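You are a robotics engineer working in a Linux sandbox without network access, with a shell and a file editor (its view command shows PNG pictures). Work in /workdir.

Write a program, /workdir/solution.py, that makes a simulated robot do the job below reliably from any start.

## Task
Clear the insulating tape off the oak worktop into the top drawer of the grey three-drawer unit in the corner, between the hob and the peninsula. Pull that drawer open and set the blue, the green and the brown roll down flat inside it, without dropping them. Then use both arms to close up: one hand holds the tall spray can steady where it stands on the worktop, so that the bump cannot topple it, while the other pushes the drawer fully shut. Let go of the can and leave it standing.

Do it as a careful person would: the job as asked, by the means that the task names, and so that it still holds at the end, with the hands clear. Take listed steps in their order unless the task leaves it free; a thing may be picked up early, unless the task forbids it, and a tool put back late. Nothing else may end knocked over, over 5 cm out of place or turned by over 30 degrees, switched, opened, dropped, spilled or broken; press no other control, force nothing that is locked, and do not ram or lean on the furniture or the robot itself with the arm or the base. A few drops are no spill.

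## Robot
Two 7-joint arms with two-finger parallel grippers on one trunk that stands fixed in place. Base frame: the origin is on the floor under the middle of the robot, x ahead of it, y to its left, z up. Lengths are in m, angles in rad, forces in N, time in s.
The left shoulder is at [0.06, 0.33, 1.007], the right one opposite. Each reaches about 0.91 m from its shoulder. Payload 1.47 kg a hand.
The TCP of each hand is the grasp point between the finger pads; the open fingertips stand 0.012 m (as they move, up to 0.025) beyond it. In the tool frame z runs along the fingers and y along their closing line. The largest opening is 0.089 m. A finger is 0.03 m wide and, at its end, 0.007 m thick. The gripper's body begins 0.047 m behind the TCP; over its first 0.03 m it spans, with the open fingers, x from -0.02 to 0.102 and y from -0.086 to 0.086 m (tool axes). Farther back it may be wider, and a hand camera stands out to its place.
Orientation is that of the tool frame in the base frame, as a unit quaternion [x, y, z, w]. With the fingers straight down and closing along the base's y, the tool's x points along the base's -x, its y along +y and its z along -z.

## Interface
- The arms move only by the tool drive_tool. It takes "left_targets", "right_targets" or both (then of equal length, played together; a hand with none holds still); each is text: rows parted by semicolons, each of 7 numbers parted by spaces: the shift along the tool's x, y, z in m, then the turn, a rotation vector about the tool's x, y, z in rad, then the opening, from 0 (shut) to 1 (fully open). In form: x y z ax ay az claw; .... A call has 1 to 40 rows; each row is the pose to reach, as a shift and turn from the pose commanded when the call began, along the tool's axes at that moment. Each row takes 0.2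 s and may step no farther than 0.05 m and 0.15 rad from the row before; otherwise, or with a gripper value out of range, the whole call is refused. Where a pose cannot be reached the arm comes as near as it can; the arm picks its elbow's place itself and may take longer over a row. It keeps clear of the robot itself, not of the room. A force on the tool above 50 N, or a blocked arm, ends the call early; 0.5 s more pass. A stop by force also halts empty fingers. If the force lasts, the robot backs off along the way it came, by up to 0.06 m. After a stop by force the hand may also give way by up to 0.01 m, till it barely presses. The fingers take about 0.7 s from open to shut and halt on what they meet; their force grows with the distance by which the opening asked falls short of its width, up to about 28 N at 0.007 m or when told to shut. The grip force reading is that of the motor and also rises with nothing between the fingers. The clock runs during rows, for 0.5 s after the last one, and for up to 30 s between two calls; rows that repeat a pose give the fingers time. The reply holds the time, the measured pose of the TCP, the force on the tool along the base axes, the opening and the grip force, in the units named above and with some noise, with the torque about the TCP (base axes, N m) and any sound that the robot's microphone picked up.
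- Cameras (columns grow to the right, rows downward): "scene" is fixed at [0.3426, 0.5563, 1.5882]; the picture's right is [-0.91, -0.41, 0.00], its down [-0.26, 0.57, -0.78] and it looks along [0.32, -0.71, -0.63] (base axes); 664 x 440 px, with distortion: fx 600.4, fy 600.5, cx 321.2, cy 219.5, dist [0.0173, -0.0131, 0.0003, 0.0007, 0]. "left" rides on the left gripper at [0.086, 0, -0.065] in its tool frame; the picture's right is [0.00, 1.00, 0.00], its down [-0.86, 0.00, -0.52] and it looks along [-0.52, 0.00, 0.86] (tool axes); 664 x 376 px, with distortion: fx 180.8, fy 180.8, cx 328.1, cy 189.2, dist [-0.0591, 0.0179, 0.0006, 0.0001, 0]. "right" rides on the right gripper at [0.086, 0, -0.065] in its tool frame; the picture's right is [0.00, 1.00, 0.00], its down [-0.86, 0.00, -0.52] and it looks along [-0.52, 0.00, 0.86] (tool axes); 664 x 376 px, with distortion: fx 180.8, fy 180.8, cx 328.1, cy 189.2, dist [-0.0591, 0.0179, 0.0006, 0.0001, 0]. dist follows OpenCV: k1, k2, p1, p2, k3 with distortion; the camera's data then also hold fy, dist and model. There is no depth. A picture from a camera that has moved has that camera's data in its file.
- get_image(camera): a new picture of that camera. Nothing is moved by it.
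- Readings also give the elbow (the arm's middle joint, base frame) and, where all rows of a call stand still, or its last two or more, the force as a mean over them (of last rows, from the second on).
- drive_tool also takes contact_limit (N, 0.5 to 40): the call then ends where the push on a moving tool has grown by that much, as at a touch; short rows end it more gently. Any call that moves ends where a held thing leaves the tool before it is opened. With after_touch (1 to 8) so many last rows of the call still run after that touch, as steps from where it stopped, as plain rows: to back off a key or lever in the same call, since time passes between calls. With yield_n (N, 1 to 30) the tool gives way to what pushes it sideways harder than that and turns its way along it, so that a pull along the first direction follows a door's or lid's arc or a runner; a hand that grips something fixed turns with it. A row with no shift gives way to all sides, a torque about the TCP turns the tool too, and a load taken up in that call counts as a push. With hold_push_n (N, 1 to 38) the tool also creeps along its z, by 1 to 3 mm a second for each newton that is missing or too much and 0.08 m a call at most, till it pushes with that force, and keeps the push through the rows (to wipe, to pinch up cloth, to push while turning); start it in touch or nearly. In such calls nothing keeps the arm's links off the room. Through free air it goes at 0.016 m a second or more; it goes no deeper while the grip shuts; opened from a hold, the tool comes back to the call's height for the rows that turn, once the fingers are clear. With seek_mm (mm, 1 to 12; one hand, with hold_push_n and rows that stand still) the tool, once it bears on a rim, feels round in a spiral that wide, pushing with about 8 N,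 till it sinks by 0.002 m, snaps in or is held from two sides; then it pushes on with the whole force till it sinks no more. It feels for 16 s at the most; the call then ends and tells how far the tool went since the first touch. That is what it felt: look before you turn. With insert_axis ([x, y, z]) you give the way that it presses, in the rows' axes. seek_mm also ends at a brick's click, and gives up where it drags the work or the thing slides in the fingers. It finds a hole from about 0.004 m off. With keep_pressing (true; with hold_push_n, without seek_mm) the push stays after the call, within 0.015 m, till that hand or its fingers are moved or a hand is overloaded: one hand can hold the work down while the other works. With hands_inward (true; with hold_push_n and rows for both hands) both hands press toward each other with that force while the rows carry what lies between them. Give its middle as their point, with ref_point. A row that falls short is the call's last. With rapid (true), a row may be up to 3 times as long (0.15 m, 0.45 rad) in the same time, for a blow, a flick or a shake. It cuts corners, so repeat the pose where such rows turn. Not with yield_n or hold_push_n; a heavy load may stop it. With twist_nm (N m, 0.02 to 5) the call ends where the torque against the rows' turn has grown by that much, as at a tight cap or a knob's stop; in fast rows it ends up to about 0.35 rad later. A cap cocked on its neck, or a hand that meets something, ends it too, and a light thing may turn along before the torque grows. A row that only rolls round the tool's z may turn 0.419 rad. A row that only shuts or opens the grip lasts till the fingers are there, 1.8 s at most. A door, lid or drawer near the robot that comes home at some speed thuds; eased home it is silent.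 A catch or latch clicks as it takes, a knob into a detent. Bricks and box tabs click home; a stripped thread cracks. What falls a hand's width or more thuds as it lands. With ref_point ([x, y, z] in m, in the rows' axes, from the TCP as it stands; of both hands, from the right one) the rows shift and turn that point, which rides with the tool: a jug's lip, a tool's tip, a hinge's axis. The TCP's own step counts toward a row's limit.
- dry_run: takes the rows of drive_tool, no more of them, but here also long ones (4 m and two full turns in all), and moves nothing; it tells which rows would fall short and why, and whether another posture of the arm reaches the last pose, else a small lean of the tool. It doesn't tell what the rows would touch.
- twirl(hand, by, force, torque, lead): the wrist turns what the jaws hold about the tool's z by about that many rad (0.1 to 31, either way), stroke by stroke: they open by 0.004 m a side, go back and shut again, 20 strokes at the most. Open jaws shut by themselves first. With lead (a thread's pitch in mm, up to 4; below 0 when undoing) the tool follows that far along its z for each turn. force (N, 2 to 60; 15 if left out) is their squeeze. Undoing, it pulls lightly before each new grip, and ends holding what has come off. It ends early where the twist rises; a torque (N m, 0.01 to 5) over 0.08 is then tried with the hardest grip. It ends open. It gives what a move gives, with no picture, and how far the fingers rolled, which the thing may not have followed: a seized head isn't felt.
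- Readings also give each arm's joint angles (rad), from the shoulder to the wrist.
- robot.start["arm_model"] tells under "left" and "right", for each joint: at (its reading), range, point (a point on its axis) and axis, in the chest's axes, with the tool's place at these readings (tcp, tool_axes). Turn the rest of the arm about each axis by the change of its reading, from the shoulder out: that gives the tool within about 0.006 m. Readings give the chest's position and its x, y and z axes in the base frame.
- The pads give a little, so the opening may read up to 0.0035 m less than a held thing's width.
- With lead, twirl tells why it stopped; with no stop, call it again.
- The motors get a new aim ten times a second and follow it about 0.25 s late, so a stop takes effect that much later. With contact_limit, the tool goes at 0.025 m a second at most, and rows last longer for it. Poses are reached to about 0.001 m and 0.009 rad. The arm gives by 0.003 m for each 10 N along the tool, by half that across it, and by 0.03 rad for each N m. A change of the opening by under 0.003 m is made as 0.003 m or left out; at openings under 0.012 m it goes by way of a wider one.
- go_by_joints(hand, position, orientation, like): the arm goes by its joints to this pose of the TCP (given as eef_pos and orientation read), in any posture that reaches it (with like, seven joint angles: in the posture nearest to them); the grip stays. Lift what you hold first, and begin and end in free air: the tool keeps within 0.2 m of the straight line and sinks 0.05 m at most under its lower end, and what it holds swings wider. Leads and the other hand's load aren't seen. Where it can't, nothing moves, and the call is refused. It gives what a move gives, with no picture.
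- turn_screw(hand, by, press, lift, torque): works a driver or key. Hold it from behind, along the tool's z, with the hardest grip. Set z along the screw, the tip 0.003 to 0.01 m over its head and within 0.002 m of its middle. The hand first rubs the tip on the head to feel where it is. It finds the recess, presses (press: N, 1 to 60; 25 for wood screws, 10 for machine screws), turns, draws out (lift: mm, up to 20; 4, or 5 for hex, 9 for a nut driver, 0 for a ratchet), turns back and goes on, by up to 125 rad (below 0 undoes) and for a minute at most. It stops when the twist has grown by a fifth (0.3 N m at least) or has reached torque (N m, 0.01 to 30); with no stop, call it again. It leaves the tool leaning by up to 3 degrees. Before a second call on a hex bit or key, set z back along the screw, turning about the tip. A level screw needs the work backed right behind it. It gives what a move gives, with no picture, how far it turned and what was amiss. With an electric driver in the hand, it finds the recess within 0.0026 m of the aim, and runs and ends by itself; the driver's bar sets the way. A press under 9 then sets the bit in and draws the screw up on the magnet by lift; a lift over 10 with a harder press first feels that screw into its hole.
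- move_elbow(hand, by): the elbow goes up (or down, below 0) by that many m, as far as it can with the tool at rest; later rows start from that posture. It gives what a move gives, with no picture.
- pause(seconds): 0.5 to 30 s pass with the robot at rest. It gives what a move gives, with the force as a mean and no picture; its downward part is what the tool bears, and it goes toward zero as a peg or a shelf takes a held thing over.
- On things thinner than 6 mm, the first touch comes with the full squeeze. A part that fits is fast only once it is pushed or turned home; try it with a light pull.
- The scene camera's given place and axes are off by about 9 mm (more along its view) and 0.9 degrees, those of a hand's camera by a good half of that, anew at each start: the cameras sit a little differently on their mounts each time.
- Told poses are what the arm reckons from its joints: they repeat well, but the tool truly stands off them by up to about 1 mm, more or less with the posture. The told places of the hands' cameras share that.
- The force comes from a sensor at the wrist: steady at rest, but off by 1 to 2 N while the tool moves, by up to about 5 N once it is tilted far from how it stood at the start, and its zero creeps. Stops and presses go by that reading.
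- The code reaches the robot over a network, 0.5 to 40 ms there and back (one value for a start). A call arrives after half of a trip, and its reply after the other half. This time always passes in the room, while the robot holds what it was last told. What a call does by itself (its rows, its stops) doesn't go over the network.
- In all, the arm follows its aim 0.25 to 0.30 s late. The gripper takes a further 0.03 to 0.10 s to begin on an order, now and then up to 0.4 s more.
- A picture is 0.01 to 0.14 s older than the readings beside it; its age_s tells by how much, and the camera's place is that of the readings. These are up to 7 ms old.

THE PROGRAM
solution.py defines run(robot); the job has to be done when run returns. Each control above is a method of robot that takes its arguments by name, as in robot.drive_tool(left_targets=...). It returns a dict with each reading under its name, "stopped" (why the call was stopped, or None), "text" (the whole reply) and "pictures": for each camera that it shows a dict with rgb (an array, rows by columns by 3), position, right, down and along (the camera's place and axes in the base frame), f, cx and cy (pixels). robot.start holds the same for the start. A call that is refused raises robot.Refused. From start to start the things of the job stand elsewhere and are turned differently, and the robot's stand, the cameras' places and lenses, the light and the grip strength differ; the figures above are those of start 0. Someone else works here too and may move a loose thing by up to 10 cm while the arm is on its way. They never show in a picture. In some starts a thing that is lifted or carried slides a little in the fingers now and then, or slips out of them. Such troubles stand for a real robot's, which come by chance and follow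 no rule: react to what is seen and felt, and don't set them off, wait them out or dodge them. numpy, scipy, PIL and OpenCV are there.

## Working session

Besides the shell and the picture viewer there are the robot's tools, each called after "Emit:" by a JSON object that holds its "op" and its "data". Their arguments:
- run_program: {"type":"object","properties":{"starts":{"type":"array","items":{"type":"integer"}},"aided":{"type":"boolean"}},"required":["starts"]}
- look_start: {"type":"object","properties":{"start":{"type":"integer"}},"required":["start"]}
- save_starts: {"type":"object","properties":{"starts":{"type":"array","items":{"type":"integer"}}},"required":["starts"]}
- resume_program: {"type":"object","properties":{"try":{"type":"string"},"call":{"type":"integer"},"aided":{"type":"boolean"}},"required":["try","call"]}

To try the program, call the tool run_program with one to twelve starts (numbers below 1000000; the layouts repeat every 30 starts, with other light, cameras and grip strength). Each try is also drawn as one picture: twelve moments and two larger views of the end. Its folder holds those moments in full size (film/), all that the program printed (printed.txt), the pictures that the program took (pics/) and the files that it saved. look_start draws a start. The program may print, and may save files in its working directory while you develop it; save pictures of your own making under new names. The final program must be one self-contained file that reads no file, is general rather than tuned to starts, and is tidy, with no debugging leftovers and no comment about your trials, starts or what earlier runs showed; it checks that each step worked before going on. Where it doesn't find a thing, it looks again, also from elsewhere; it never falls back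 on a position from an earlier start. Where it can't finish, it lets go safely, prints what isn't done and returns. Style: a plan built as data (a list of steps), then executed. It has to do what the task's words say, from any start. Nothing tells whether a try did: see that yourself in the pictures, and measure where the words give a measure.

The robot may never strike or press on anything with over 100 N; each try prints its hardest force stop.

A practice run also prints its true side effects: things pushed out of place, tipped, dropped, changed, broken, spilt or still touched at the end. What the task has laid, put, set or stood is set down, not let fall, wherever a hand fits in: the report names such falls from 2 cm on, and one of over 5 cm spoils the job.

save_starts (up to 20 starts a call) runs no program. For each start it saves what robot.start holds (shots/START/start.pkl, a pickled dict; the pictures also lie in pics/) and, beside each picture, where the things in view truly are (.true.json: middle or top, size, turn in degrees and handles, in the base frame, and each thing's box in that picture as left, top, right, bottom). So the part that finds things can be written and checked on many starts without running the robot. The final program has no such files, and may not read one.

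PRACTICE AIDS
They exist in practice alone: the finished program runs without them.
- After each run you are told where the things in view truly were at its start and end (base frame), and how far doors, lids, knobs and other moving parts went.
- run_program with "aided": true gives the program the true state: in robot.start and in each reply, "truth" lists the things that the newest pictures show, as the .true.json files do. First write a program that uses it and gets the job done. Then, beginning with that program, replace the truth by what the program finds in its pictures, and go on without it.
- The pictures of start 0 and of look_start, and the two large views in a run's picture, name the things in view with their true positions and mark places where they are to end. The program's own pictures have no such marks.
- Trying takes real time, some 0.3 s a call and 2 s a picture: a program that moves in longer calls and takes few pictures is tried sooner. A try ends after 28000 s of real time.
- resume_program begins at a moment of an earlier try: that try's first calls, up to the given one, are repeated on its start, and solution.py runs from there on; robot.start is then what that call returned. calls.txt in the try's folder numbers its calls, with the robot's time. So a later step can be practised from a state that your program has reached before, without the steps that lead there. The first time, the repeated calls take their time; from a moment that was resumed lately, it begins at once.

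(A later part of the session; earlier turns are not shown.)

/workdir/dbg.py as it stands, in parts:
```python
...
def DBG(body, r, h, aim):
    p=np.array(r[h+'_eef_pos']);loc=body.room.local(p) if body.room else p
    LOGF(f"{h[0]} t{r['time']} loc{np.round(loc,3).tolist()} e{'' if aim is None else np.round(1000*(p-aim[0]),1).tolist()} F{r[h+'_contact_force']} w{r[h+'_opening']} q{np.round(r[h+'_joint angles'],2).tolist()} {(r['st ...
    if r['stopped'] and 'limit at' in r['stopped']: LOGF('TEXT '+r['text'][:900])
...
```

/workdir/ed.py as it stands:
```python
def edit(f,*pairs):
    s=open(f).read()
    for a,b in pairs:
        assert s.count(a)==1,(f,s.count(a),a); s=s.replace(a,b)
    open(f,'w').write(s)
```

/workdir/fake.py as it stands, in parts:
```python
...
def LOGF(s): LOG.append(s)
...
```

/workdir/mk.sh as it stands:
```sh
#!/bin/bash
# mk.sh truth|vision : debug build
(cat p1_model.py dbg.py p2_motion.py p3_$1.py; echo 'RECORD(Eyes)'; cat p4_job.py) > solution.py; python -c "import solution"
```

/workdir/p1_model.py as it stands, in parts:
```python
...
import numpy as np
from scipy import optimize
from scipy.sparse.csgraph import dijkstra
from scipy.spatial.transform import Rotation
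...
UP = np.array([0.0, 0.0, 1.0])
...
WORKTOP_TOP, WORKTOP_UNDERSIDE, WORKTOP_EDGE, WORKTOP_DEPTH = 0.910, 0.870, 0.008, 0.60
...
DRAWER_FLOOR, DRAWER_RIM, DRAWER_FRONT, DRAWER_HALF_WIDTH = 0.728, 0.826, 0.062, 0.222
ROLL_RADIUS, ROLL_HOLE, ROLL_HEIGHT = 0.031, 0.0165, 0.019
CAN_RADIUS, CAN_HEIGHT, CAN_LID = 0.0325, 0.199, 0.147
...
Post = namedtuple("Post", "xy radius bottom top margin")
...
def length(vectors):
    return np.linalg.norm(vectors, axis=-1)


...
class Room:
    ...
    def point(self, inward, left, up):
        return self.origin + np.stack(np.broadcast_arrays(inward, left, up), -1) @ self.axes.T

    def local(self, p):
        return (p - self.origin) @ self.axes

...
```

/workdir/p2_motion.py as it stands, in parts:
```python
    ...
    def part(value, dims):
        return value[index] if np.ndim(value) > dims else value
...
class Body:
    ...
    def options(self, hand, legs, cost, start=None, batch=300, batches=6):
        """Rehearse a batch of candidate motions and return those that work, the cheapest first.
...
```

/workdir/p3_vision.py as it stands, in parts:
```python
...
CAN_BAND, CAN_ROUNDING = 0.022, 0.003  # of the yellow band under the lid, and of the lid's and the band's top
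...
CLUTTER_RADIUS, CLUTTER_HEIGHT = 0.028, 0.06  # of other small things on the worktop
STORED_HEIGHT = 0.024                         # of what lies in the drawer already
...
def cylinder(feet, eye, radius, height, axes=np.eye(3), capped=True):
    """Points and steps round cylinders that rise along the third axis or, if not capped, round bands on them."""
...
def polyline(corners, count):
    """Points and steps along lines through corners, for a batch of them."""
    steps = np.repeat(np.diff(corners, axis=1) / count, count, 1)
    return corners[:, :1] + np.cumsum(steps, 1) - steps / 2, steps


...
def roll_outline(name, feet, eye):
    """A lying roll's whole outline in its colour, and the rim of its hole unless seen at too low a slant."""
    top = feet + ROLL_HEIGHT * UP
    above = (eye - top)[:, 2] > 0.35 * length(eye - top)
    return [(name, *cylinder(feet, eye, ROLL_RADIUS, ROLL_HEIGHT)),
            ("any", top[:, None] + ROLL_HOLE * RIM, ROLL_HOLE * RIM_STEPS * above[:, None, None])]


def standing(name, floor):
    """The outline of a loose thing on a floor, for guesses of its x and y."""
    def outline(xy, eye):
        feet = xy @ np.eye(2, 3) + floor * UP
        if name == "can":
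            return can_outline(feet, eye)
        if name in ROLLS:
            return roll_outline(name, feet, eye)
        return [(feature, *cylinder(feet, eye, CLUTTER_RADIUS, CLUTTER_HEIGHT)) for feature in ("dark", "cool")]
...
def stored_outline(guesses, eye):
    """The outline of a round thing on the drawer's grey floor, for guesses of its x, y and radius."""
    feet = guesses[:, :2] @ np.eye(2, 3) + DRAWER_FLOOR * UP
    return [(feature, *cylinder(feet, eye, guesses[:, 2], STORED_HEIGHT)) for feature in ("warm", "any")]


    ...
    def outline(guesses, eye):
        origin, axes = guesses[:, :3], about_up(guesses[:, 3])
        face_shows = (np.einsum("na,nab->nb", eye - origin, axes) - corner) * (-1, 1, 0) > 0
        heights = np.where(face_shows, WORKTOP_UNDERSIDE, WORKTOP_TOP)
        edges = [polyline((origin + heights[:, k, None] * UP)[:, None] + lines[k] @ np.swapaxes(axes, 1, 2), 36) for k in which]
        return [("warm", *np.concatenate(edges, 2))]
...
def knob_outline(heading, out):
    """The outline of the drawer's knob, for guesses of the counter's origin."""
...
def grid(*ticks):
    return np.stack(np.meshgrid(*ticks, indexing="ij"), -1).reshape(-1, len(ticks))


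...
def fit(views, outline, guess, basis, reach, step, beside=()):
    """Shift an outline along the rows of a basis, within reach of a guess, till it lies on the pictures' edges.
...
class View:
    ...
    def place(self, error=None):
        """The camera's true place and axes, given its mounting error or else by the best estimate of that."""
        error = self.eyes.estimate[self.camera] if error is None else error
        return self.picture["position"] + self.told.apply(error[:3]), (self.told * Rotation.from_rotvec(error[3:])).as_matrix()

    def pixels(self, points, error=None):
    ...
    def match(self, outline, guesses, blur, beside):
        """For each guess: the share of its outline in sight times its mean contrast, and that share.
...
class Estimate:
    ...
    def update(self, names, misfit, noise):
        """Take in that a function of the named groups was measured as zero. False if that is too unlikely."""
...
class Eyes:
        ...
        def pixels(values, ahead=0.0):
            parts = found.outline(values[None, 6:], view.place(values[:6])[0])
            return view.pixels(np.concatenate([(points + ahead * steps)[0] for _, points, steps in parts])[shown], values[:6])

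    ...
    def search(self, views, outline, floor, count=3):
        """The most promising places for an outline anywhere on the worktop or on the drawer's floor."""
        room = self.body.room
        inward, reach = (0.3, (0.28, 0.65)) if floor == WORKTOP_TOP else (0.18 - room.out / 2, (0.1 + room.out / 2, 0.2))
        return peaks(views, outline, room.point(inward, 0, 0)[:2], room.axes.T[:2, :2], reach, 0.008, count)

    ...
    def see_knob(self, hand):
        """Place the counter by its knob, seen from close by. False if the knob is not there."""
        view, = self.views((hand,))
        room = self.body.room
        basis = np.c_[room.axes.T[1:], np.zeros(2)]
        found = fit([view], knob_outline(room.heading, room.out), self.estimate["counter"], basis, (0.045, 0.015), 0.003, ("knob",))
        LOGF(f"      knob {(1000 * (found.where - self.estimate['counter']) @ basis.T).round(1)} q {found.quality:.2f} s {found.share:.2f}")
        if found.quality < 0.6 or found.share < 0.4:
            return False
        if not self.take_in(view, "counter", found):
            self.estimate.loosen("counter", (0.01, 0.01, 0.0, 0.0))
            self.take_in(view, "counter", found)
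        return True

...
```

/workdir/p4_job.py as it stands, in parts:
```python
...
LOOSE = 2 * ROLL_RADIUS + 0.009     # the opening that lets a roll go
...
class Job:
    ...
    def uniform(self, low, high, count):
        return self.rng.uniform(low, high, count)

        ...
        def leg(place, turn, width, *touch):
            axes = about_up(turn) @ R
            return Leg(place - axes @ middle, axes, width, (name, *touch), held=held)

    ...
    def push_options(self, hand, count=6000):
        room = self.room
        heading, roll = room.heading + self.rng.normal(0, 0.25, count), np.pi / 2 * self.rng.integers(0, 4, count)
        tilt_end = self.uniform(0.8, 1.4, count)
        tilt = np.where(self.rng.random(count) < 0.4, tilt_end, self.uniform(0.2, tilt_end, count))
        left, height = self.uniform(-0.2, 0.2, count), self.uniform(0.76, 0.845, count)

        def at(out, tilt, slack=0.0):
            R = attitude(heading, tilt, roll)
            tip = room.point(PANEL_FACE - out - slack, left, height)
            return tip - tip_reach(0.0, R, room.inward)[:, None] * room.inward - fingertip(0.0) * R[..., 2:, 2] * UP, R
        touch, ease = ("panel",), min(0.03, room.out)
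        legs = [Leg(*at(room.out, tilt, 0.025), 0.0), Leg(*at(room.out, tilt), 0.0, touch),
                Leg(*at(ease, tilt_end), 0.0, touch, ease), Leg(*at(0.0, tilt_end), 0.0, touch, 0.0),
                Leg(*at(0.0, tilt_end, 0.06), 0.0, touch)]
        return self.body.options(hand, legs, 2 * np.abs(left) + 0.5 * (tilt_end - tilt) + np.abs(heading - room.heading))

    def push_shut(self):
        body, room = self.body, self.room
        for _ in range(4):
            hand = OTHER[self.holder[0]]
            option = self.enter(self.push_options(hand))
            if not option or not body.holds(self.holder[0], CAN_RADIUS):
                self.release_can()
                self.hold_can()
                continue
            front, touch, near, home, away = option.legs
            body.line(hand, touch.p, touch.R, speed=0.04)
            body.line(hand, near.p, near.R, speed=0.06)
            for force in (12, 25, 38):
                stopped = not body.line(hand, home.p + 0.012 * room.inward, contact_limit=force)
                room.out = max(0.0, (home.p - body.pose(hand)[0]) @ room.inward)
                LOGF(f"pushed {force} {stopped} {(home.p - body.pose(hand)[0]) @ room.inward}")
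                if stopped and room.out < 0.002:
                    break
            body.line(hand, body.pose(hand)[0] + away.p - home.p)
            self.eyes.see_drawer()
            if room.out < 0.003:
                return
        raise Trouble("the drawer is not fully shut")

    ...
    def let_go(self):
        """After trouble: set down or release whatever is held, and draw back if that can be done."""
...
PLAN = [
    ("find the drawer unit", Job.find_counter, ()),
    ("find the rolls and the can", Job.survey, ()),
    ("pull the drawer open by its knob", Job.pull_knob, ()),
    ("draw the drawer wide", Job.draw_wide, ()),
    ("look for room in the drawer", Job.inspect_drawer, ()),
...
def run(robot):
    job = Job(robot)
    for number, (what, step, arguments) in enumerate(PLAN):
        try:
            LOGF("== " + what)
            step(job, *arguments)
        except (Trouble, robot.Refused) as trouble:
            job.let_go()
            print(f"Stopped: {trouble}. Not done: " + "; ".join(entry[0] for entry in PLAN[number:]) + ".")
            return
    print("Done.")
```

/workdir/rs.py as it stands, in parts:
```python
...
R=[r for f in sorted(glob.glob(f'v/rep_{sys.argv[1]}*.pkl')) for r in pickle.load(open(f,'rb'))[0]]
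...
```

```bash
cd /workdir && cat fake.py | head -120; ls v | head -30
```

```text
"""Offline stand-in: kinematics + crude contacts. usage: fake.py mode seed layouts..."""
import sys,time,os,traceback
os.environ['OMP_NUM_THREADS']=os.environ['OPENBLAS_NUM_THREADS']='1'
from util import load,frame
LOG=[]
def LOGF(s): LOG.append(s)
def DBG(*a): pass
def DBGPIC(*a): pass
for f in ('p1_model.py','p2_motion.py','p3_truth.py','p4_job.py'): exec(compile(open(f).read(),f,'exec'))
class Fake:
    class Refused(Exception): pass
    def __init__(s,i,mode,seed):
        s.start,T=load(i);s.rng=np.random.default_rng(1000*seed+i);s.mode=mode
        O,n,l=frame(T);s.room=Room(O,np.arctan2(n[1],n[0]));s.arms={h:Arm(s.start,h) for h in HANDS}
        s.q={h:np.array(s.start[h+'_joint angles']) for h in HANDS};s.w={h:FULL_OPENING for h in HANDS}
        s.cmd={h:tuple(a[0] for a in s.arms[h].pose(s.q[h][None])) for h in HANDS}
        s.things={n:np.array(T[n+' insulating tape']['centre']) for n in ROLLS};s.things['can']=np.array(T['spray can']['centre'])
        s.tm=s.room.point(0.46,0.1,0.943);s.hold={h:None for h in HANDS};s.calls=0;s.notes=[]
        s.victim=s.rng.choice(list(ROLLS)+['can']) if 'm' in mode else None
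        s.slip=s.rng.uniform(0.02,1.3) if 's' in mode else 9e9
        s.start=dict(s.start,truth=s.truth());s.worst=(1,'')
    def truth(s):
        r=s.room
        t=[dict(name='upper corner drawer',axis=-r.inward,handles=[r.point(-r.out,0,KNOB_HEIGHT)]),dict(name='tape measure',centre=s.tm)]
        t+=[dict(name='spray can' if n=='can' else n+' insulating tape',centre=c.copy()) for n,c in s.things.items()]
        return t+[dict(name='roll of x',centre=r.point(a-r.out,b,0.74),size=[d]) for a,b,d in((0.137,-0.006,0.12),(0.134,0.156,0.108),(0.286,0.154,0.108))]
    def get_image(s,camera): return dict(truth=s.truth())
    def reply(s,stopped=None):
        s.calls+=1;r=dict(stopped=stopped)
        for h in HANDS:
            (p,),(R,)=s.arms[h].pose(s.q[h][None])
            r.update({h+'_eef_pos':p,h+'_orientation':Rotation.from_matrix(R).as_quat(),h+'_joint angles':s.q[h].copy(),h+'_opening':s.w[h]})
        return r
    def disturb(s,h,p):
        n=s.victim
        if n and length(s.things[n]-p)<0.09 and s.things[n][2]>0.9 and not s.hold[h]:
            s.victim=None;c,r,g=s.arms[h].balls(s.q[h][None],s.w[h])
            for _ in range(100):
                new=s.things[n]+s.rng.uniform(0.05,0.1)*level(np.array(s.rng.uniform(-np.pi,np.pi)));lo=s.room.local(new)
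                top=1.109 if n=='can' else 0.93
                free=(np.hypot(np.maximum(0,length(c[0,:,:2]-new[:2])-0.033),np.maximum(0,c[0,:,2]-top))-r).min()>0.005
                if free and lo[0]>0.045 and lo[1]<0.375 and all(length((new-o)[:2])>0.075 for k,o in list(s.things.items())+[(0,s.tm)] if k!=n) and min(length((new-s.arms[k].shoulder)[:2]) for k in HANDS)<0.91:
                    s.notes.append(f'moved {n} to {lo[:2].round(3)} reach {min(length((new-s.arms[k].shoulder)[:2]) for k in HANDS):.3f}');s.things[n]=new;break
    def audit(s,h):
        c,r,g=s.arms[h].balls(s.q[h][None],s.w[h]);c=c[0];can=s.things['can']
        r=r-np.r_[np.full(len(ARM_BALLS),ARM_MARGIN),np.where(g[len(ARM_BALLS):],FINGER_MARGIN,PALM_MARGIN)]
        d=np.hypot(np.maximum(0,length(c[:,:2]-can[:2])-0.033),np.maximum(0,np.maximum(c[:,2]-1.109,0.91-c[:,2])))-r
        if s.w[h]<0.07 and s.hold[h] and s.hold[h][0]=='can': d=d[~g]
        if d.min()<s.worst[0]: s.worst=(d.min(),[l for l in LOG if l.startswith('==')][-1][3:20]+f' {h} ball {d.argmin()} w {s.w[h]:.3f} '+sys._getframe(1).f_code.co_name)
    def go_by_joints(s,hand,position,like,orientation):
        for q in np.linspace(s.q[hand],like,12):
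            s.q[hand]=q;s.disturb(hand,s.arms[hand].pose(q[None])[0][0]);s.audit(hand)
        q=(q+s.rng.normal(0,0.025,7))[None];R=Rotation.from_quat(orientation).as_matrix()
        for _ in range(8): q,_=s.arms[hand].step(q,np.array(position),R,1e-5)
        s.q[hand]=q[0];s.cmd[hand]=(np.array(position),R)
        return s.reply()
    def move_drawer(s,out):
        for n,c in s.things.items():
            if c[2]<0.8 and not any(v and v[0]==n for v in s.hold.values()): s.things[n]=c-(out-s.room.out)*s.room.inward
        s.room.out=out
    def drive_tool(s,contact_limit=None,yield_n=None,**kw):
        (k,text),=kw.items();h=k.split('_')[0];rows=np.array([r.split() for r in text.split(';')],float);room=s.room
        d=np.diff(np.r_[np.zeros((1,6)),rows[:,:6]],axis=0)
        if len(rows)>40 or length(d[:,:3]).max()>0.05 or length(d[:,3:]).max()>0.15: raise s.Refused('rows')
        p0,R0=s.cmd[h];prev=np.zeros(6);arm=s.arms[h]
        for row in rows:
            for x in np.linspace(prev,row[:6],int(length((row[:6]-prev)[:3])/(0.001 if contact_limit else 0.006))+2)[1:]:
                p,R=p0+R0@x[:3],R0@Rotation.from_rotvec(x[3:]).as_matrix();q=s.q[h][None];was=s.cmd[h][0]
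                for _ in range(3): q,miss=arm.step(q,p,R,1e-5)
                if miss[0]>0.003 or arm.slack(q)[0]<-0.13: s.notes.append('SHORT');return s.reply('short')
                s.q[h]=q[0];s.cmd[h]=(p,R);s.disturb(h,p);s.audit(h);lo=room.local(p);tipz=lo[2]+fingertip(s.w[h])*R[2,2]
                if s.hold[h] and s.hold[h][0]=='knob': s.move_drawer(room.out-(p-was)@room.inward)
                elif s.hold[h] and s.hold[h][0] in ROLLS:
                    n=s.hold[h][0];c=s.things[n]=p+R@s.hold[h][1];floor=WORKTOP_TOP if room.local(c)[0]>0.006 and c[2]>0.88 else DRAWER_FLOOR
                    s.slip-=length(p-was)
                    if s.slip<0:
                        s.slip=9e9;s.hold[h]=None;s.w[h]=0.0;s.things[n]=np.r_[c[:2],floor+0.0095];s.notes.append(f'slip {n} {room.local(c).round(2)}');return s.reply('left')
                    if c[2]-0.0095<floor and p[2]<was[2] and contact_limit: return s.reply('touch')
                elif tipz<PANEL_TOP and abs(lo[1])<0.27:
                    if lo[0]<PANEL_FACE-room.out+0.011:
                        deep=lo[0]+tip_reach(s.w[h],R,room.inward)-(PANEL_FACE-room.out)
                        if deep>room.out: s.move_drawer(0.0);return s.reply('touch')
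                        if deep>0: s.move_drawer(room.out-deep)
                    elif s.w[h]<0.01:
                        deep=PANEL_BACK-room.out-(lo[0]-tip_reach(0.0,R,-room.inward))
                        if deep>0: s.move_drawer(room.out+deep)
            prev=row[:6]
        w=rows[-1,6]*FULL_OPENING;p,R=s.cmd[h]
        if w>s.w[h]+0.002:
            if s.hold[h] and s.hold[h][0] in ROLLS:
                c=s.things[s.hold[h][0]];floor=WORKTOP_TOP if c[2]>0.9 else DRAWER_FLOOR
                if c[2]-floor>0.02: s.notes.append('DROP')
                c[2]=floor+0.0095
            s.hold[h]=None
        if not s.hold[h]:
            if w<s.w[h]:
                for n,c,dia in [(n,c,0.066 if n=='can' else 0.062) for n,c in s.things.items()]+[('knob',room.point(-room.out,0,KNOB_HEIGHT),0.034)]:
                    if w<dia<s.w[h] and length((c-p)[:2])<0.03 and abs(c[2]-p[2])<(0.07 if n=='can' else 0.04): s.hold[h]=(n,(c-p)@R*(1,0,1));w=dia-0.0005
            s.w[h]=w
        return s.reply()
if __name__=='__main__':
    mode,seed=sys.argv[1],int(sys.argv[2]);real=print
    for i in map(int,sys.argv[3:]):
        LOG.clear();f=Fake(i,mode,seed);t=time.time();said=[];print=lambda *a:said.append(' '.join(map(str,a)))
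        try: run(f)
        except Exception: said.append(traceback.format_exc()[-900:])
        print=real;open(f'v/fake_{i}.txt','w').write('\n'.join(LOG))
        ev=[l.split()[0] for l in LOG if l.split()[0] in('missed','not','blocked','slipped','entry')];tch=sum(l.startswith('touched') for l in LOG)
        print(i,' '.join(said).split('Not done')[0],f'{time.time()-t:.0f}s calls {f.calls} down {tch} in {sum(c[2]<0.8 for c in f.things.values())} out {f.room.out:.3f} can gap {f.worst[0]:.3f} {f.worst[1] if f.worst[0]<0.008 else ""}',*ev,*f.notes,flush=True)
a.png
b.png
c.png
cam_010_start32.pkl
cam_010_start35.pkl
cam_010_start36.pkl
cam_010_start40.pkl
cam_010_start46.pkl
cam_010_start47.pkl
cam_010_start52.pkl
cam_010_start53.pkl
cam_010_start54.pkl
cam_010_start56.pkl
cam_011_start32.pkl
col.pkl
d.png
f1.txt
f2.txt
fake_0.txt
fake_1.txt
fake_10.txt
fake_11.txt
fake_12.txt
fake_13.txt
fake_14.txt
fake_15.txt
fake_16.txt
fake_17.txt
fake_18.txt
fake_19.txt
```

```bash
cd /workdir && for i in 1 2 7 13 28 29; do echo "-- $i"; grep -B7 -A2 "^entry" v/fake_$i.txt | cut -c1-150; done | head -80
```

```text
-- 1
hop fine
hop right like [-0.176, -0.263, 0.256, 2.275, 1.072, 1.232, 0.157] bow 0.015 sag 0.000 self 0.145
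hop fine
hop right like [0.045, -0.363, 0.648, 2.492, 1.051, 0.592, 1.436] bow 0.013 sag 0.000 self 0.126
hop fine
hop right like [0.271, -0.462, 1.035, 2.708, 1.029, -0.049, 2.716] bow 0.012 sag 0.004 self 0.058
hop fine
entry failed
route pad 0.06 ends [0.03 0.03] nodes 2
hop right like [0.419, -0.528, 0.881, 2.764, 0.125, 0.03, 2.023] bow 0.007 sag 0.000 self 0.039
-- 2
hop fine
hop right like [-0.783, 0.308, 1.475, 1.974, -1.017, 1.749, -1.646] bow 0.021 sag 0.000 self 0.137
hop fine
hop right like [-0.96, 0.338, 1.779, 2.352, -1.656, 1.14, -1.273] bow 0.033 sag 0.000 self 0.156
hop fine
hop right like [-1.145, 0.394, 2.103, 2.729, -2.311, 0.553, -0.889] bow 0.039 sag 0.000 self 0.070
hop fine
entry failed
route pad 0.06 ends [0.03 0.03] nodes 3
hop right like [-0.668, 0.093, 1.373, 2.664, -2.124, 0.491, -0.913] bow 0.031 sag 0.002 self 0.055
-- 7
hop fine
hop right like [0.028, 0.069, 0.48, 1.99, 1.092, 0.431, -0.367] bow 0.034 sag 0.000 self 0.176
hop fine
hop right like [0.283, 0.463, 0.514, 2.001, 0.825, -0.14, 1.028] bow 0.013 sag 0.000 self 0.172
hop fine
hop right like [0.509, 0.859, 0.579, 2.013, 0.555, -0.712, 2.425] bow 0.013 sag 0.000 self 0.130
hop fine
entry failed
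route pad 0.06 ends [0.03 0.03] nodes 3
hop right like [0.516, 0.811, 0.636, 1.992, 0.01, -0.406, 1.498] bow 0.013 sag 0.000 self 0.139
-- 13
hop fine
hop right like [0.429, -0.224, -0.036, 2.237, -1.262, 1.089, -1.013] bow 0.079 sag 0.001 self 0.163
hop fine
hop right like [0.612, -0.159, 0.212, 2.389, -1.764, 0.796, -0.779] bow 0.029 sag 0.000 self 0.179
hop fine
hop right like [0.796, -0.094, 0.46, 2.54, -2.267, 0.503, -0.546] bow 0.032 sag 0.000 self 0.129
hop fine
entry failed
route pad 0.06 ends [0.03 0.03] nodes 3
hop right like [1.1, -0.07, -0.077, 2.693, -1.241, -0.053, -0.525] bow 0.041 sag 0.007 self 0.119
-- 28
can shift [0. 0. 0.] True
can shift [0. 0. 0.] True
can shift [0. 0. 0.] True
can shift [0. 0. 0.] True
can shift [0. 0. 0.] True
can shift [0. 0. 0.] True
== push the drawer shut
entry failed
route pad 0.01 ends [0.03  0.025] nodes 4
hop right like [0.27, -0.478, 0.261, 2.195, -0.315, 1.222, -2.286] bow 0.048 sag 0.000 self 0.154
-- 29
hop fine
hop right like [0.019, 0.069, 0.489, 1.99, 1.092, 0.431, -0.367] bow 0.034 sag 0.000 self 0.176
hop fine
hop right like [0.252, 0.464, 0.546, 2.002, 0.822, -0.141, 1.03] bow 0.013 sag 0.000 self 0.172
hop fine
hop right like [0.509, 0.858, 0.579, 2.014, 0.554, -0.713, 2.426] bow 0.013 sag 0.000 self 0.130
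hop fine
entry failed
route pad 0.06 ends [0.03 0.03] nodes 3
hop right like [0.524, 0.806, 0.624, 1.995, 0.002, -0.403, 1.513] bow 0.013 sag 0.000 self 0.140
```

```bash
cd /workdir && cat > mkfinal.py <<'EOF'
import re, ast
parts=[open(f).read().strip('\n') for f in ('p1_model.py','p2_motion.py','p3_vision.py','p4_job.py')]
lines=[l for l in '\n\n\n'.join(parts).split('\n') if not re.match(r'\s*(if [^:]*: )?(LOGF|DBG)\(',l)]
text='\n'.join(lines)+'\n'
assert 'LOGF' not in text and 'DBG' not in text and 'truth' not in text and 'open(' not in text
tree=ast.parse(text)
open('final.py','w').write(text)
loads={n.id for n in ast.walk(tree) if isinstance(n,ast.Name) and isinstance(n.ctx,ast.Load)}|{n.attr for n in ast.walk(tree) if isinstance(n,ast.Attribute) and isinstance(n.ctx,ast.Load)}
for n in ast.walk(tree):
    if isinstance(n,(ast.FunctionDef,ast.ClassDef)) and n.name not in loads and not n.name.startswith('__'): print('unused def',n.name)
    if isinstance(n,ast.alias) and (n.asname or n.name) not in loads: print('unused import',n.name)
    if isinstance(n,ast.Attribute) and isinstance(n.ctx,ast.Store) and n.attr not in loads: print('unused attr',n.attr)
    if isinstance(n,ast.FunctionDef):
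        ld={m.id for m in ast.walk(n) if isinstance(m,ast.Name) and isinstance(m.ctx,ast.Load)}
        st={m.id for m in ast.walk(n) if isinstance(m,ast.Name) and isinstance(m.ctx,ast.Store)}|{a.arg for a in n.args.args}
        if st-ld-{'_','self'}: print('unused in',n.name,st-ld-{'_','self'})
for n in tree.body:
    if isinstance(n,ast.Assign):
        for m in ast.walk(n):
            if isinstance(m,ast.Name) and isinstance(m.ctx,ast.Store) and m.id not in loads: print('unused const',m.id)
print(len(lines),'lines; over 120:',sum(len(l)>120 for l in lines))
EOF
python mkfinal.py; python -m pyflakes final.py 2>&1 | head; python -m pycodestyle --version; awk 'length>120 {print FILENAME":"FNR": "$0}' final.py
```

```text
unused def run
unused in run {'what'}
unused import optimize
unused in push_shut {'front'}
1645 lines; over 120: 26
python3.13: No module named pyflakes
final.py:340:         return np.array(self.state[hand + "_eef_pos"]), Rotation.from_quat(self.state[hand + "_orientation"]).as_matrix()
final.py:480:             q = start + shares * (goal - start) + self.rng.normal(0, spread, (400, 7)) * self.rng.uniform(0.2, 1, (400, 1))
final.py:561:         """Take an empty hand to a posture and an opening: straight out into free air, by the joints, and straight in."""
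final.py:618:     whole, band = cylinder(feet, eye, CAN_RADIUS, CAN_HEIGHT - CAN_ROUNDING), cylinder(feet + (CAN_LID - CAN_BAND) * UP, eye, CAN_RADIUS, CAN_BAND, capped=False)
final.py:661:         edges = [polyline((origin + heights[:, k, None] * UP)[:, None] + lines[k] @ np.swapaxes(axes, 1, 2), 36) for k in which]
final.py:710:         best = best + step * around[np.argmax(sum(view.match(outline, best + step * around, step, beside)[0] for view in views))]
final.py:723:         self.centres, self.radii = np.concatenate([part[0][0] for part in balls]), np.concatenate([part[1] for part in balls])
final.py:729:         return self.picture["position"] + self.told.apply(error[:3]), (self.told * Rotation.from_rotvec(error[3:])).as_matrix()
final.py:750:                 corners = np.array([box[1:] for box in boxes if box[0] not in beside]) + [[0.006], [-0.006]] - (out, 0, 0)
final.py:772:                                          cv2.INTER_LINEAR, borderValue=(np.nan,) * 3) for side in (points - outward, points + outward))
final.py:854:             return view.pixels(np.concatenate([(points + ahead * steps)[0] for _, points, steps in parts])[shown], values[:6])
final.py:862:         noise = np.hypot(0.6, 0.0006 * view.picture["f"] / np.median(distance)) * np.sqrt(len(across)) * doubt / found.share
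final.py:930:         inward, reach = (0.3, (0.28, 0.65)) if floor == WORKTOP_TOP else (0.18 - room.out / 2, (0.1 + room.out / 2, 0.2))
final.py:938:         return sorted(fits, key=lambda pair: -pair[1].share * pair[0].picture["f"] / length(pair[0].place()[0] - np.r_[xy, floor]))
final.py:986:                 posts["clutter", len(posts)] = Post(xy, CLUTTER_RADIUS + 0.012, WORKTOP_TOP, WORKTOP_TOP + CLUTTER_HEIGHT + 0.01, 0.012)
final.py:993:         found = fit([view], knob_outline(room.heading, room.out), self.estimate["counter"], basis, (0.045, 0.015), 0.003, ("knob",))
final.py:1005:         self.estimate.update(["counter"], lambda values: (values[None, :3] - room.origin) @ room.inward - deeper, 0.0005)
final.py:1012:         felt, best = (fit(views, knob_outline(room.heading, 0.0), room.point(-out, 0, 0), room.inward[None], reach, 0.004, ("knob",))
final.py:1021:         floor = room.point(*grid(np.linspace(0.1 - room.out, 0.0, 8), np.linspace(-0.19, 0.19, 12)).T, DRAWER_FLOOR + STORED_HEIGHT)
final.py:1025:             for xy in self.search([view], lambda xy, eye: stored_outline(np.c_[xy, np.full(len(xy), radius)], eye), DRAWER_FLOOR, 5):
final.py:1029:             if all(length(post.xy - xy) > post.radius + radius - 0.01 for post in room.posts.values() if post.bottom == DRAWER_FLOOR):
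final.py:1031:                     room.posts["stored", len(room.posts)] = Post(xy, radius, DRAWER_FLOOR, DRAWER_FLOOR + STORED_HEIGHT + 0.003, 0.003)
final.py:1040:         found = fit([view], lambda feet, eye: roll_outline(name, feet, eye), feet, np.array([np.cross(R[:, 1], UP), UP]), 0.015, 0.003)
final.py:1313:         spots = room.point(self.uniform(0.06, 0.25, count), self.uniform(-0.3, 0.33, count), WORKTOP_TOP + ROLL_HEIGHT / 2)
final.py:1335:             return [leg(spot[index] + 0.03 * UP, turn[index], LOOSE), leg(spot[index], turn[index], LOOSE, "floor", "worktop")]
final.py:1567:         return self.body.options(hand, legs, 2 * np.abs(left) + 0.5 * (tilt_end - tilt) + np.abs(heading - room.heading))
python3.13: No module named pycodestyle
```

```bash
cd /workdir && cp p3_vision.py old/p3_018.py && cp p1_model.py old/p1_018.py && sed -n 286,300p p1_model.py && python - <<'EOF'
from ed import edit
edit('p1_model.py',('from scipy import optimize\n',''))
edit('p2_motion.py',
('''        return np.array(self.state[hand + "_eef_pos"]), Rotation.from_quat(self.state[hand + "_orientation"]).as_matrix()
''','''        turn = Rotation.from_quat(self.state[hand + "_orientation"])
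        return np.array(self.state[hand + "_eef_pos"]), turn.as_matrix()
'''),
('''            q = start + shares * (goal - start) + self.rng.normal(0, spread, (400, 7)) * self.rng.uniform(0.2, 1, (400, 1))
''','''            scatter = self.rng.normal(0, spread, (400, 7)) * self.rng.uniform(0.2, 1, (400, 1))
            q = start + shares * (goal - start) + scatter
'''),
('''"""Take an empty hand to a posture and an opening: straight out into free air, by the joints, and straight in."""''',
 '''"""Take an empty hand to a posture and an opening: straight out into free air, by the joints, straight in."""'''))
edit('p3_vision.py',
('''    whole, band = cylinder(feet, eye, CAN_RADIUS, CAN_HEIGHT - CAN_ROUNDING), cylinder(feet + (CAN_LID - CAN_BAND) * UP, eye, CAN_RADIUS, CAN_BAND, capped=False)
''','''    whole = cylinder(feet, eye, CAN_RADIUS, CAN_HEIGHT - CAN_ROUNDING)
    band = cylinder(feet + (CAN_LID - CAN_BAND) * UP, eye, CAN_RADIUS, CAN_BAND, capped=False)
'''),
('''        edges = [polyline((origin + heights[:, k, None] * UP)[:, None] + lines[k] @ np.swapaxes(axes, 1, 2), 36) for k in which]
''','''        edges = [polyline((origin + heights[:, k, None] * UP)[:, None] + lines[k] @ np.swapaxes(axes, 1, 2), 36)
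                 for k in which]
'''),
('''        best = best + step * around[np.argmax(sum(view.match(outline, best + step * around, step, beside)[0] for view in views))]
''','''        places = best + step * around
        best = places[np.argmax(sum(view.match(outline, places, step, beside)[0] for view in views))]
'''),
('''        self.centres, self.radii = np.concatenate([part[0][0] for part in balls]), np.concatenate([part[1] for part in balls])
        self.radii = self.radii * (length(self.centres - picture["position"]) > self.radii + 0.005)
''','''        self.centres, radii = np.concatenate([arm[0][0] for arm in balls]), np.concatenate([arm[1] for arm in balls])
        self.radii = radii * (length(self.centres - picture["position"]) > radii + 0.005)
'''),
('''        return self.picture["position"] + self.told.apply(error[:3]), (self.told * Rotation.from_rotvec(error[3:])).as_matrix()
''','''        turn = self.told * Rotation.from_rotvec(error[3:])
        return self.picture["position"] + self.told.apply(error[:3]), turn.as_matrix()
'''),
('''                corners = np.array([box[1:] for box in boxes if box[0] not in beside]) + [[0.006], [-0.006]] - (out, 0, 0)
                crossings = (corners - room.local(eye))[None] / rays_local[:, None, None]
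''','''                corners = np.array([box[1:] for box in boxes if box[0] not in beside]) + [[0.006], [-0.006]]
                crossings = (corners - (out, 0, 0) - room.local(eye))[None] / rays_local[:, None, None]
'''),
('''                                         cv2.INTER_LINEAR, borderValue=(np.nan,) * 3) for side in (points - outward, points + outward))
''','''                                         cv2.INTER_LINEAR, borderValue=(np.nan,) * 3)
                               for side in (points - outward, points + outward))
'''),
('''            return view.pixels(np.concatenate([(points + ahead * steps)[0] for _, points, steps in parts])[shown], values[:6])
''','''            places = np.concatenate([(points + ahead * steps)[0] for _, points, steps in parts])
            return view.pixels(places[shown], values[:6])
'''),
('''        noise = np.hypot(0.6, 0.0006 * view.picture["f"] / np.median(distance)) * np.sqrt(len(across)) * doubt / found.share
''','''        pixel_noise = np.hypot(0.6, 0.0006 * view.picture["f"] / np.median(distance))
        noise = pixel_noise * np.sqrt(len(across)) * doubt / found.share
'''),
('''        inward, reach = (0.3, (0.28, 0.65)) if floor == WORKTOP_TOP else (0.18 - room.out / 2, (0.1 + room.out / 2, 0.2))
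''','''        if floor == WORKTOP_TOP:
            inward, reach = 0.3, (0.28, 0.65)
        else:
            inward, reach = 0.18 - room.out / 2, (0.1 + room.out / 2, 0.2)
'''),
('''        return sorted(fits, key=lambda pair: -pair[1].share * pair[0].picture["f"] / length(pair[0].place()[0] - np.r_[xy, floor]))
''','''        sharpness = [found.share * view.picture["f"] / length(view.place()[0] - np.r_[xy, floor])
                     for view, found in fits]
        return [fits[k] for k in np.argsort(sharpness)[::-1]]
'''),
('''                posts["clutter", len(posts)] = Post(xy, CLUTTER_RADIUS + 0.012, WORKTOP_TOP, WORKTOP_TOP + CLUTTER_HEIGHT + 0.01, 0.012)
''','''                top = WORKTOP_TOP + CLUTTER_HEIGHT + 0.01
                posts["clutter", len(posts)] = Post(xy, CLUTTER_RADIUS + 0.012, WORKTOP_TOP, top, 0.012)
'''),
('''        basis = np.c_[room.axes.T[1:], np.zeros(2)]
        found = fit([view], knob_outline(room.heading, room.out), self.estimate["counter"], basis, (0.045, 0.015), 0.003, ("knob",))
''','''        outline, basis = knob_outline(room.heading, room.out), np.c_[room.axes.T[1:], np.zeros(2)]
        found = fit([view], outline, self.estimate["counter"], basis, (0.045, 0.015), 0.003, ("knob",))
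'''),
('''        self.estimate.update(["counter"], lambda values: (values[None, :3] - room.origin) @ room.inward - deeper, 0.0005)
''','''        self.estimate.update(["counter"], lambda place: (place[None, :3] - room.origin) @ room.inward - deeper, 0.0005)
'''),
('''        felt, best = (fit(views, knob_outline(room.heading, 0.0), room.point(-out, 0, 0), room.inward[None], reach, 0.004, ("knob",))
''','''        outline = knob_outline(room.heading, 0.0)
        felt, best = (fit(views, outline, room.point(-out, 0, 0), room.inward[None], reach, 0.004, ("knob",))
'''),
('''        floor = room.point(*grid(np.linspace(0.1 - room.out, 0.0, 8), np.linspace(-0.19, 0.19, 12)).T, DRAWER_FLOOR + STORED_HEIGHT)
''','''        top = DRAWER_FLOOR + STORED_HEIGHT
        floor = room.point(*grid(np.linspace(0.1 - room.out, 0.0, 8), np.linspace(-0.19, 0.19, 12)).T, top)
'''),
('''            for xy in self.search([view], lambda xy, eye: stored_outline(np.c_[xy, np.full(len(xy), radius)], eye), DRAWER_FLOOR, 5):
''','''            def outline(xy, eye):
                return stored_outline(np.c_[xy, np.full(len(xy), radius)], eye)
            for xy in self.search([view], outline, DRAWER_FLOOR, 5):
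'''),
('''            if all(length(post.xy - xy) > post.radius + radius - 0.01 for post in room.posts.values() if post.bottom == DRAWER_FLOOR):
                if found.quality > 0.35: LOGF(f"      stored {room.local(np.r_[xy, 0])[:2].round(4)} r {radius:.4f} q {found.quality:.2f} s {found.share:.2f}")
                if found.quality > 0.6 and found.share > 0.5 and radius > 0.025:
                    room.posts["stored", len(room.posts)] = Post(xy, radius, DRAWER_FLOOR, DRAWER_FLOOR + STORED_HEIGHT + 0.003, 0.003)
''','''            new = all(length(post.xy - xy) > post.radius + radius - 0.01
                      for post in room.posts.values() if post.bottom == DRAWER_FLOOR)
            if new and found.quality > 0.35: LOGF(f"      stored {room.local(np.r_[xy, 0])[:2].round(4)} r {radius:.4f} q {found.quality:.2f} s {found.share:.2f}")
            if new and found.quality > 0.6 and found.share > 0.5 and radius > 0.025:
                room.posts["stored", len(room.posts)] = Post(xy, radius, DRAWER_FLOOR, top + 0.003, 0.003)
'''),
('''        found = fit([view], lambda feet, eye: roll_outline(name, feet, eye), feet, np.array([np.cross(R[:, 1], UP), UP]), 0.015, 0.003)
''','''        basis = np.array([np.cross(R[:, 1], UP), UP])
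        found = fit([view], lambda feet, eye: roll_outline(name, feet, eye), feet, basis, 0.015, 0.003)
'''))
edit('p4_job.py',
('''        spots = room.point(self.uniform(0.06, 0.25, count), self.uniform(-0.3, 0.33, count), WORKTOP_TOP + ROLL_HEIGHT / 2)
''','''        inward, left = self.uniform(0.06, 0.25, count), self.uniform(-0.3, 0.33, count)
        spots = room.point(inward, left, WORKTOP_TOP + ROLL_HEIGHT / 2)
'''),
('''            return [leg(spot[index] + 0.03 * UP, turn[index], LOOSE), leg(spot[index], turn[index], LOOSE, "floor", "worktop")]
''','''            return [leg(spot[index] + 0.03 * UP, turn[index], LOOSE),
                    leg(spot[index], turn[index], LOOSE, "floor", "worktop")]
'''),
('''        return self.body.options(hand, legs, 2 * np.abs(left) + 0.5 * (tilt_end - tilt) + np.abs(heading - room.heading))
''','''        cost = 2 * np.abs(left) + 0.5 * (tilt_end - tilt) + np.abs(heading - room.heading)
        return self.body.options(hand, legs, cost)
'''),
('''            front, touch, near, home, away = option.legs''','''            touch, near, home, away = option.legs[1:]'''),
('''    for number, (what, step, arguments) in enumerate(PLAN):
        try:
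            LOGF("== " + what)
''','''    for number, (_, step, arguments) in enumerate(PLAN):
        try:
            LOGF("== " + PLAN[number][0])
'''),
('''"; ".join(entry[0] for entry in PLAN[number:])''','''"; ".join(what for what, _, _ in PLAN[number:])'''))
EOF
python mkfinal.py; awk 'length>120 {print FILENAME":"FNR": "$0}' final.py; ./mk.sh vision; cat rr.sh rsum.sh
```

```text
        least = np.full(len(centres), AMPLE)
        for points, boxes, posts in ((centres, STAND_BOXES, self.posts), (local, fixed, {}),
                                     (local + out[:, None, None] * (1, 0, 0), DRAWER_BOXES, {})):
            points = points.astype(np.float32)
            low, high = points.min(0), points.max(0)
            solids = [(name, np.array(a), np.array(b), 0.0, 0.0) for name, a, b in boxes]
            solids += [(name, np.r_[post.xy, post.bottom], np.r_[post.xy, post.top], post.radius, post.margin)
                       for name, post in posts.items()]
            for name, a, b, radius, margin in solids:
                near = length(np.maximum(0, np.maximum(a - high, low - b))) < radii + radius + margin + AMPLE
                if name in touch:
                    near &= ~grips
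                    margin = 0.0
                if near.any():
                    beyond = np.maximum(0, np.maximum(a - points[:, near], points[:, near] - b))
unused def run
1668 lines; over 120: 0
#!/bin/bash
# rr.sh [-t] pattern
t=""; [ "$1" = "-t" ] && t="-t" && shift
ls -d "$@" | xargs -P2 -n1 python replay.py $t
#!/bin/bash
# rsum.sh NNN : digest of replay logs
p=$1; g() { echo "--- $1"; grep -hE "^ +$1" v/rep_${p}_start*.txt | sed -E "s/^ *//; s/$2//" | paste -sd'|' | sed 's/  */ /g' | fold -w 220; }
python rs.py $p -u | cut -c1-420; g "=> counter (find|map)" "=> counter |_counter"; g "=> stored" "=> stored"
echo held across $(grep -h "held " v/rep_${p}_start*.txt | grep across | awk '{print $NF}' | sort -n | tail -5) q $(grep -h "held " v/rep_${p}_start*.txt | grep across| awk '{print $6}' | sort -n | head -5)
echo stored $(grep -h "stored \[" v/rep_${p}_start*.txt | awk '{print $(NF-2)"/"$NF}' | sort); grep -H "chi2" v/rep_${p}_start*.txt | awk '$NF>16' | cut -c11-120 | head -20
```

```bash
cd /workdir && python - <<'EOF'
from ed import edit
edit('p4_job.py',
('''        except (Trouble, robot.Refused) as trouble:
            job.let_go()
''','''        except Exception as trouble:  # whatever the cause, the hands have to let go safely
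            LOGF(__import__("traceback").format_exc())
            job.let_go()
'''))
EOF
python mkfinal.py; ./mk.sh vision; python fake.py - 1 3
```

```text
unused def run
1668 lines; over 120: 0
3 Done. 21s calls 105 down 3 in 3 out 0.000 can gap 0.011 
```

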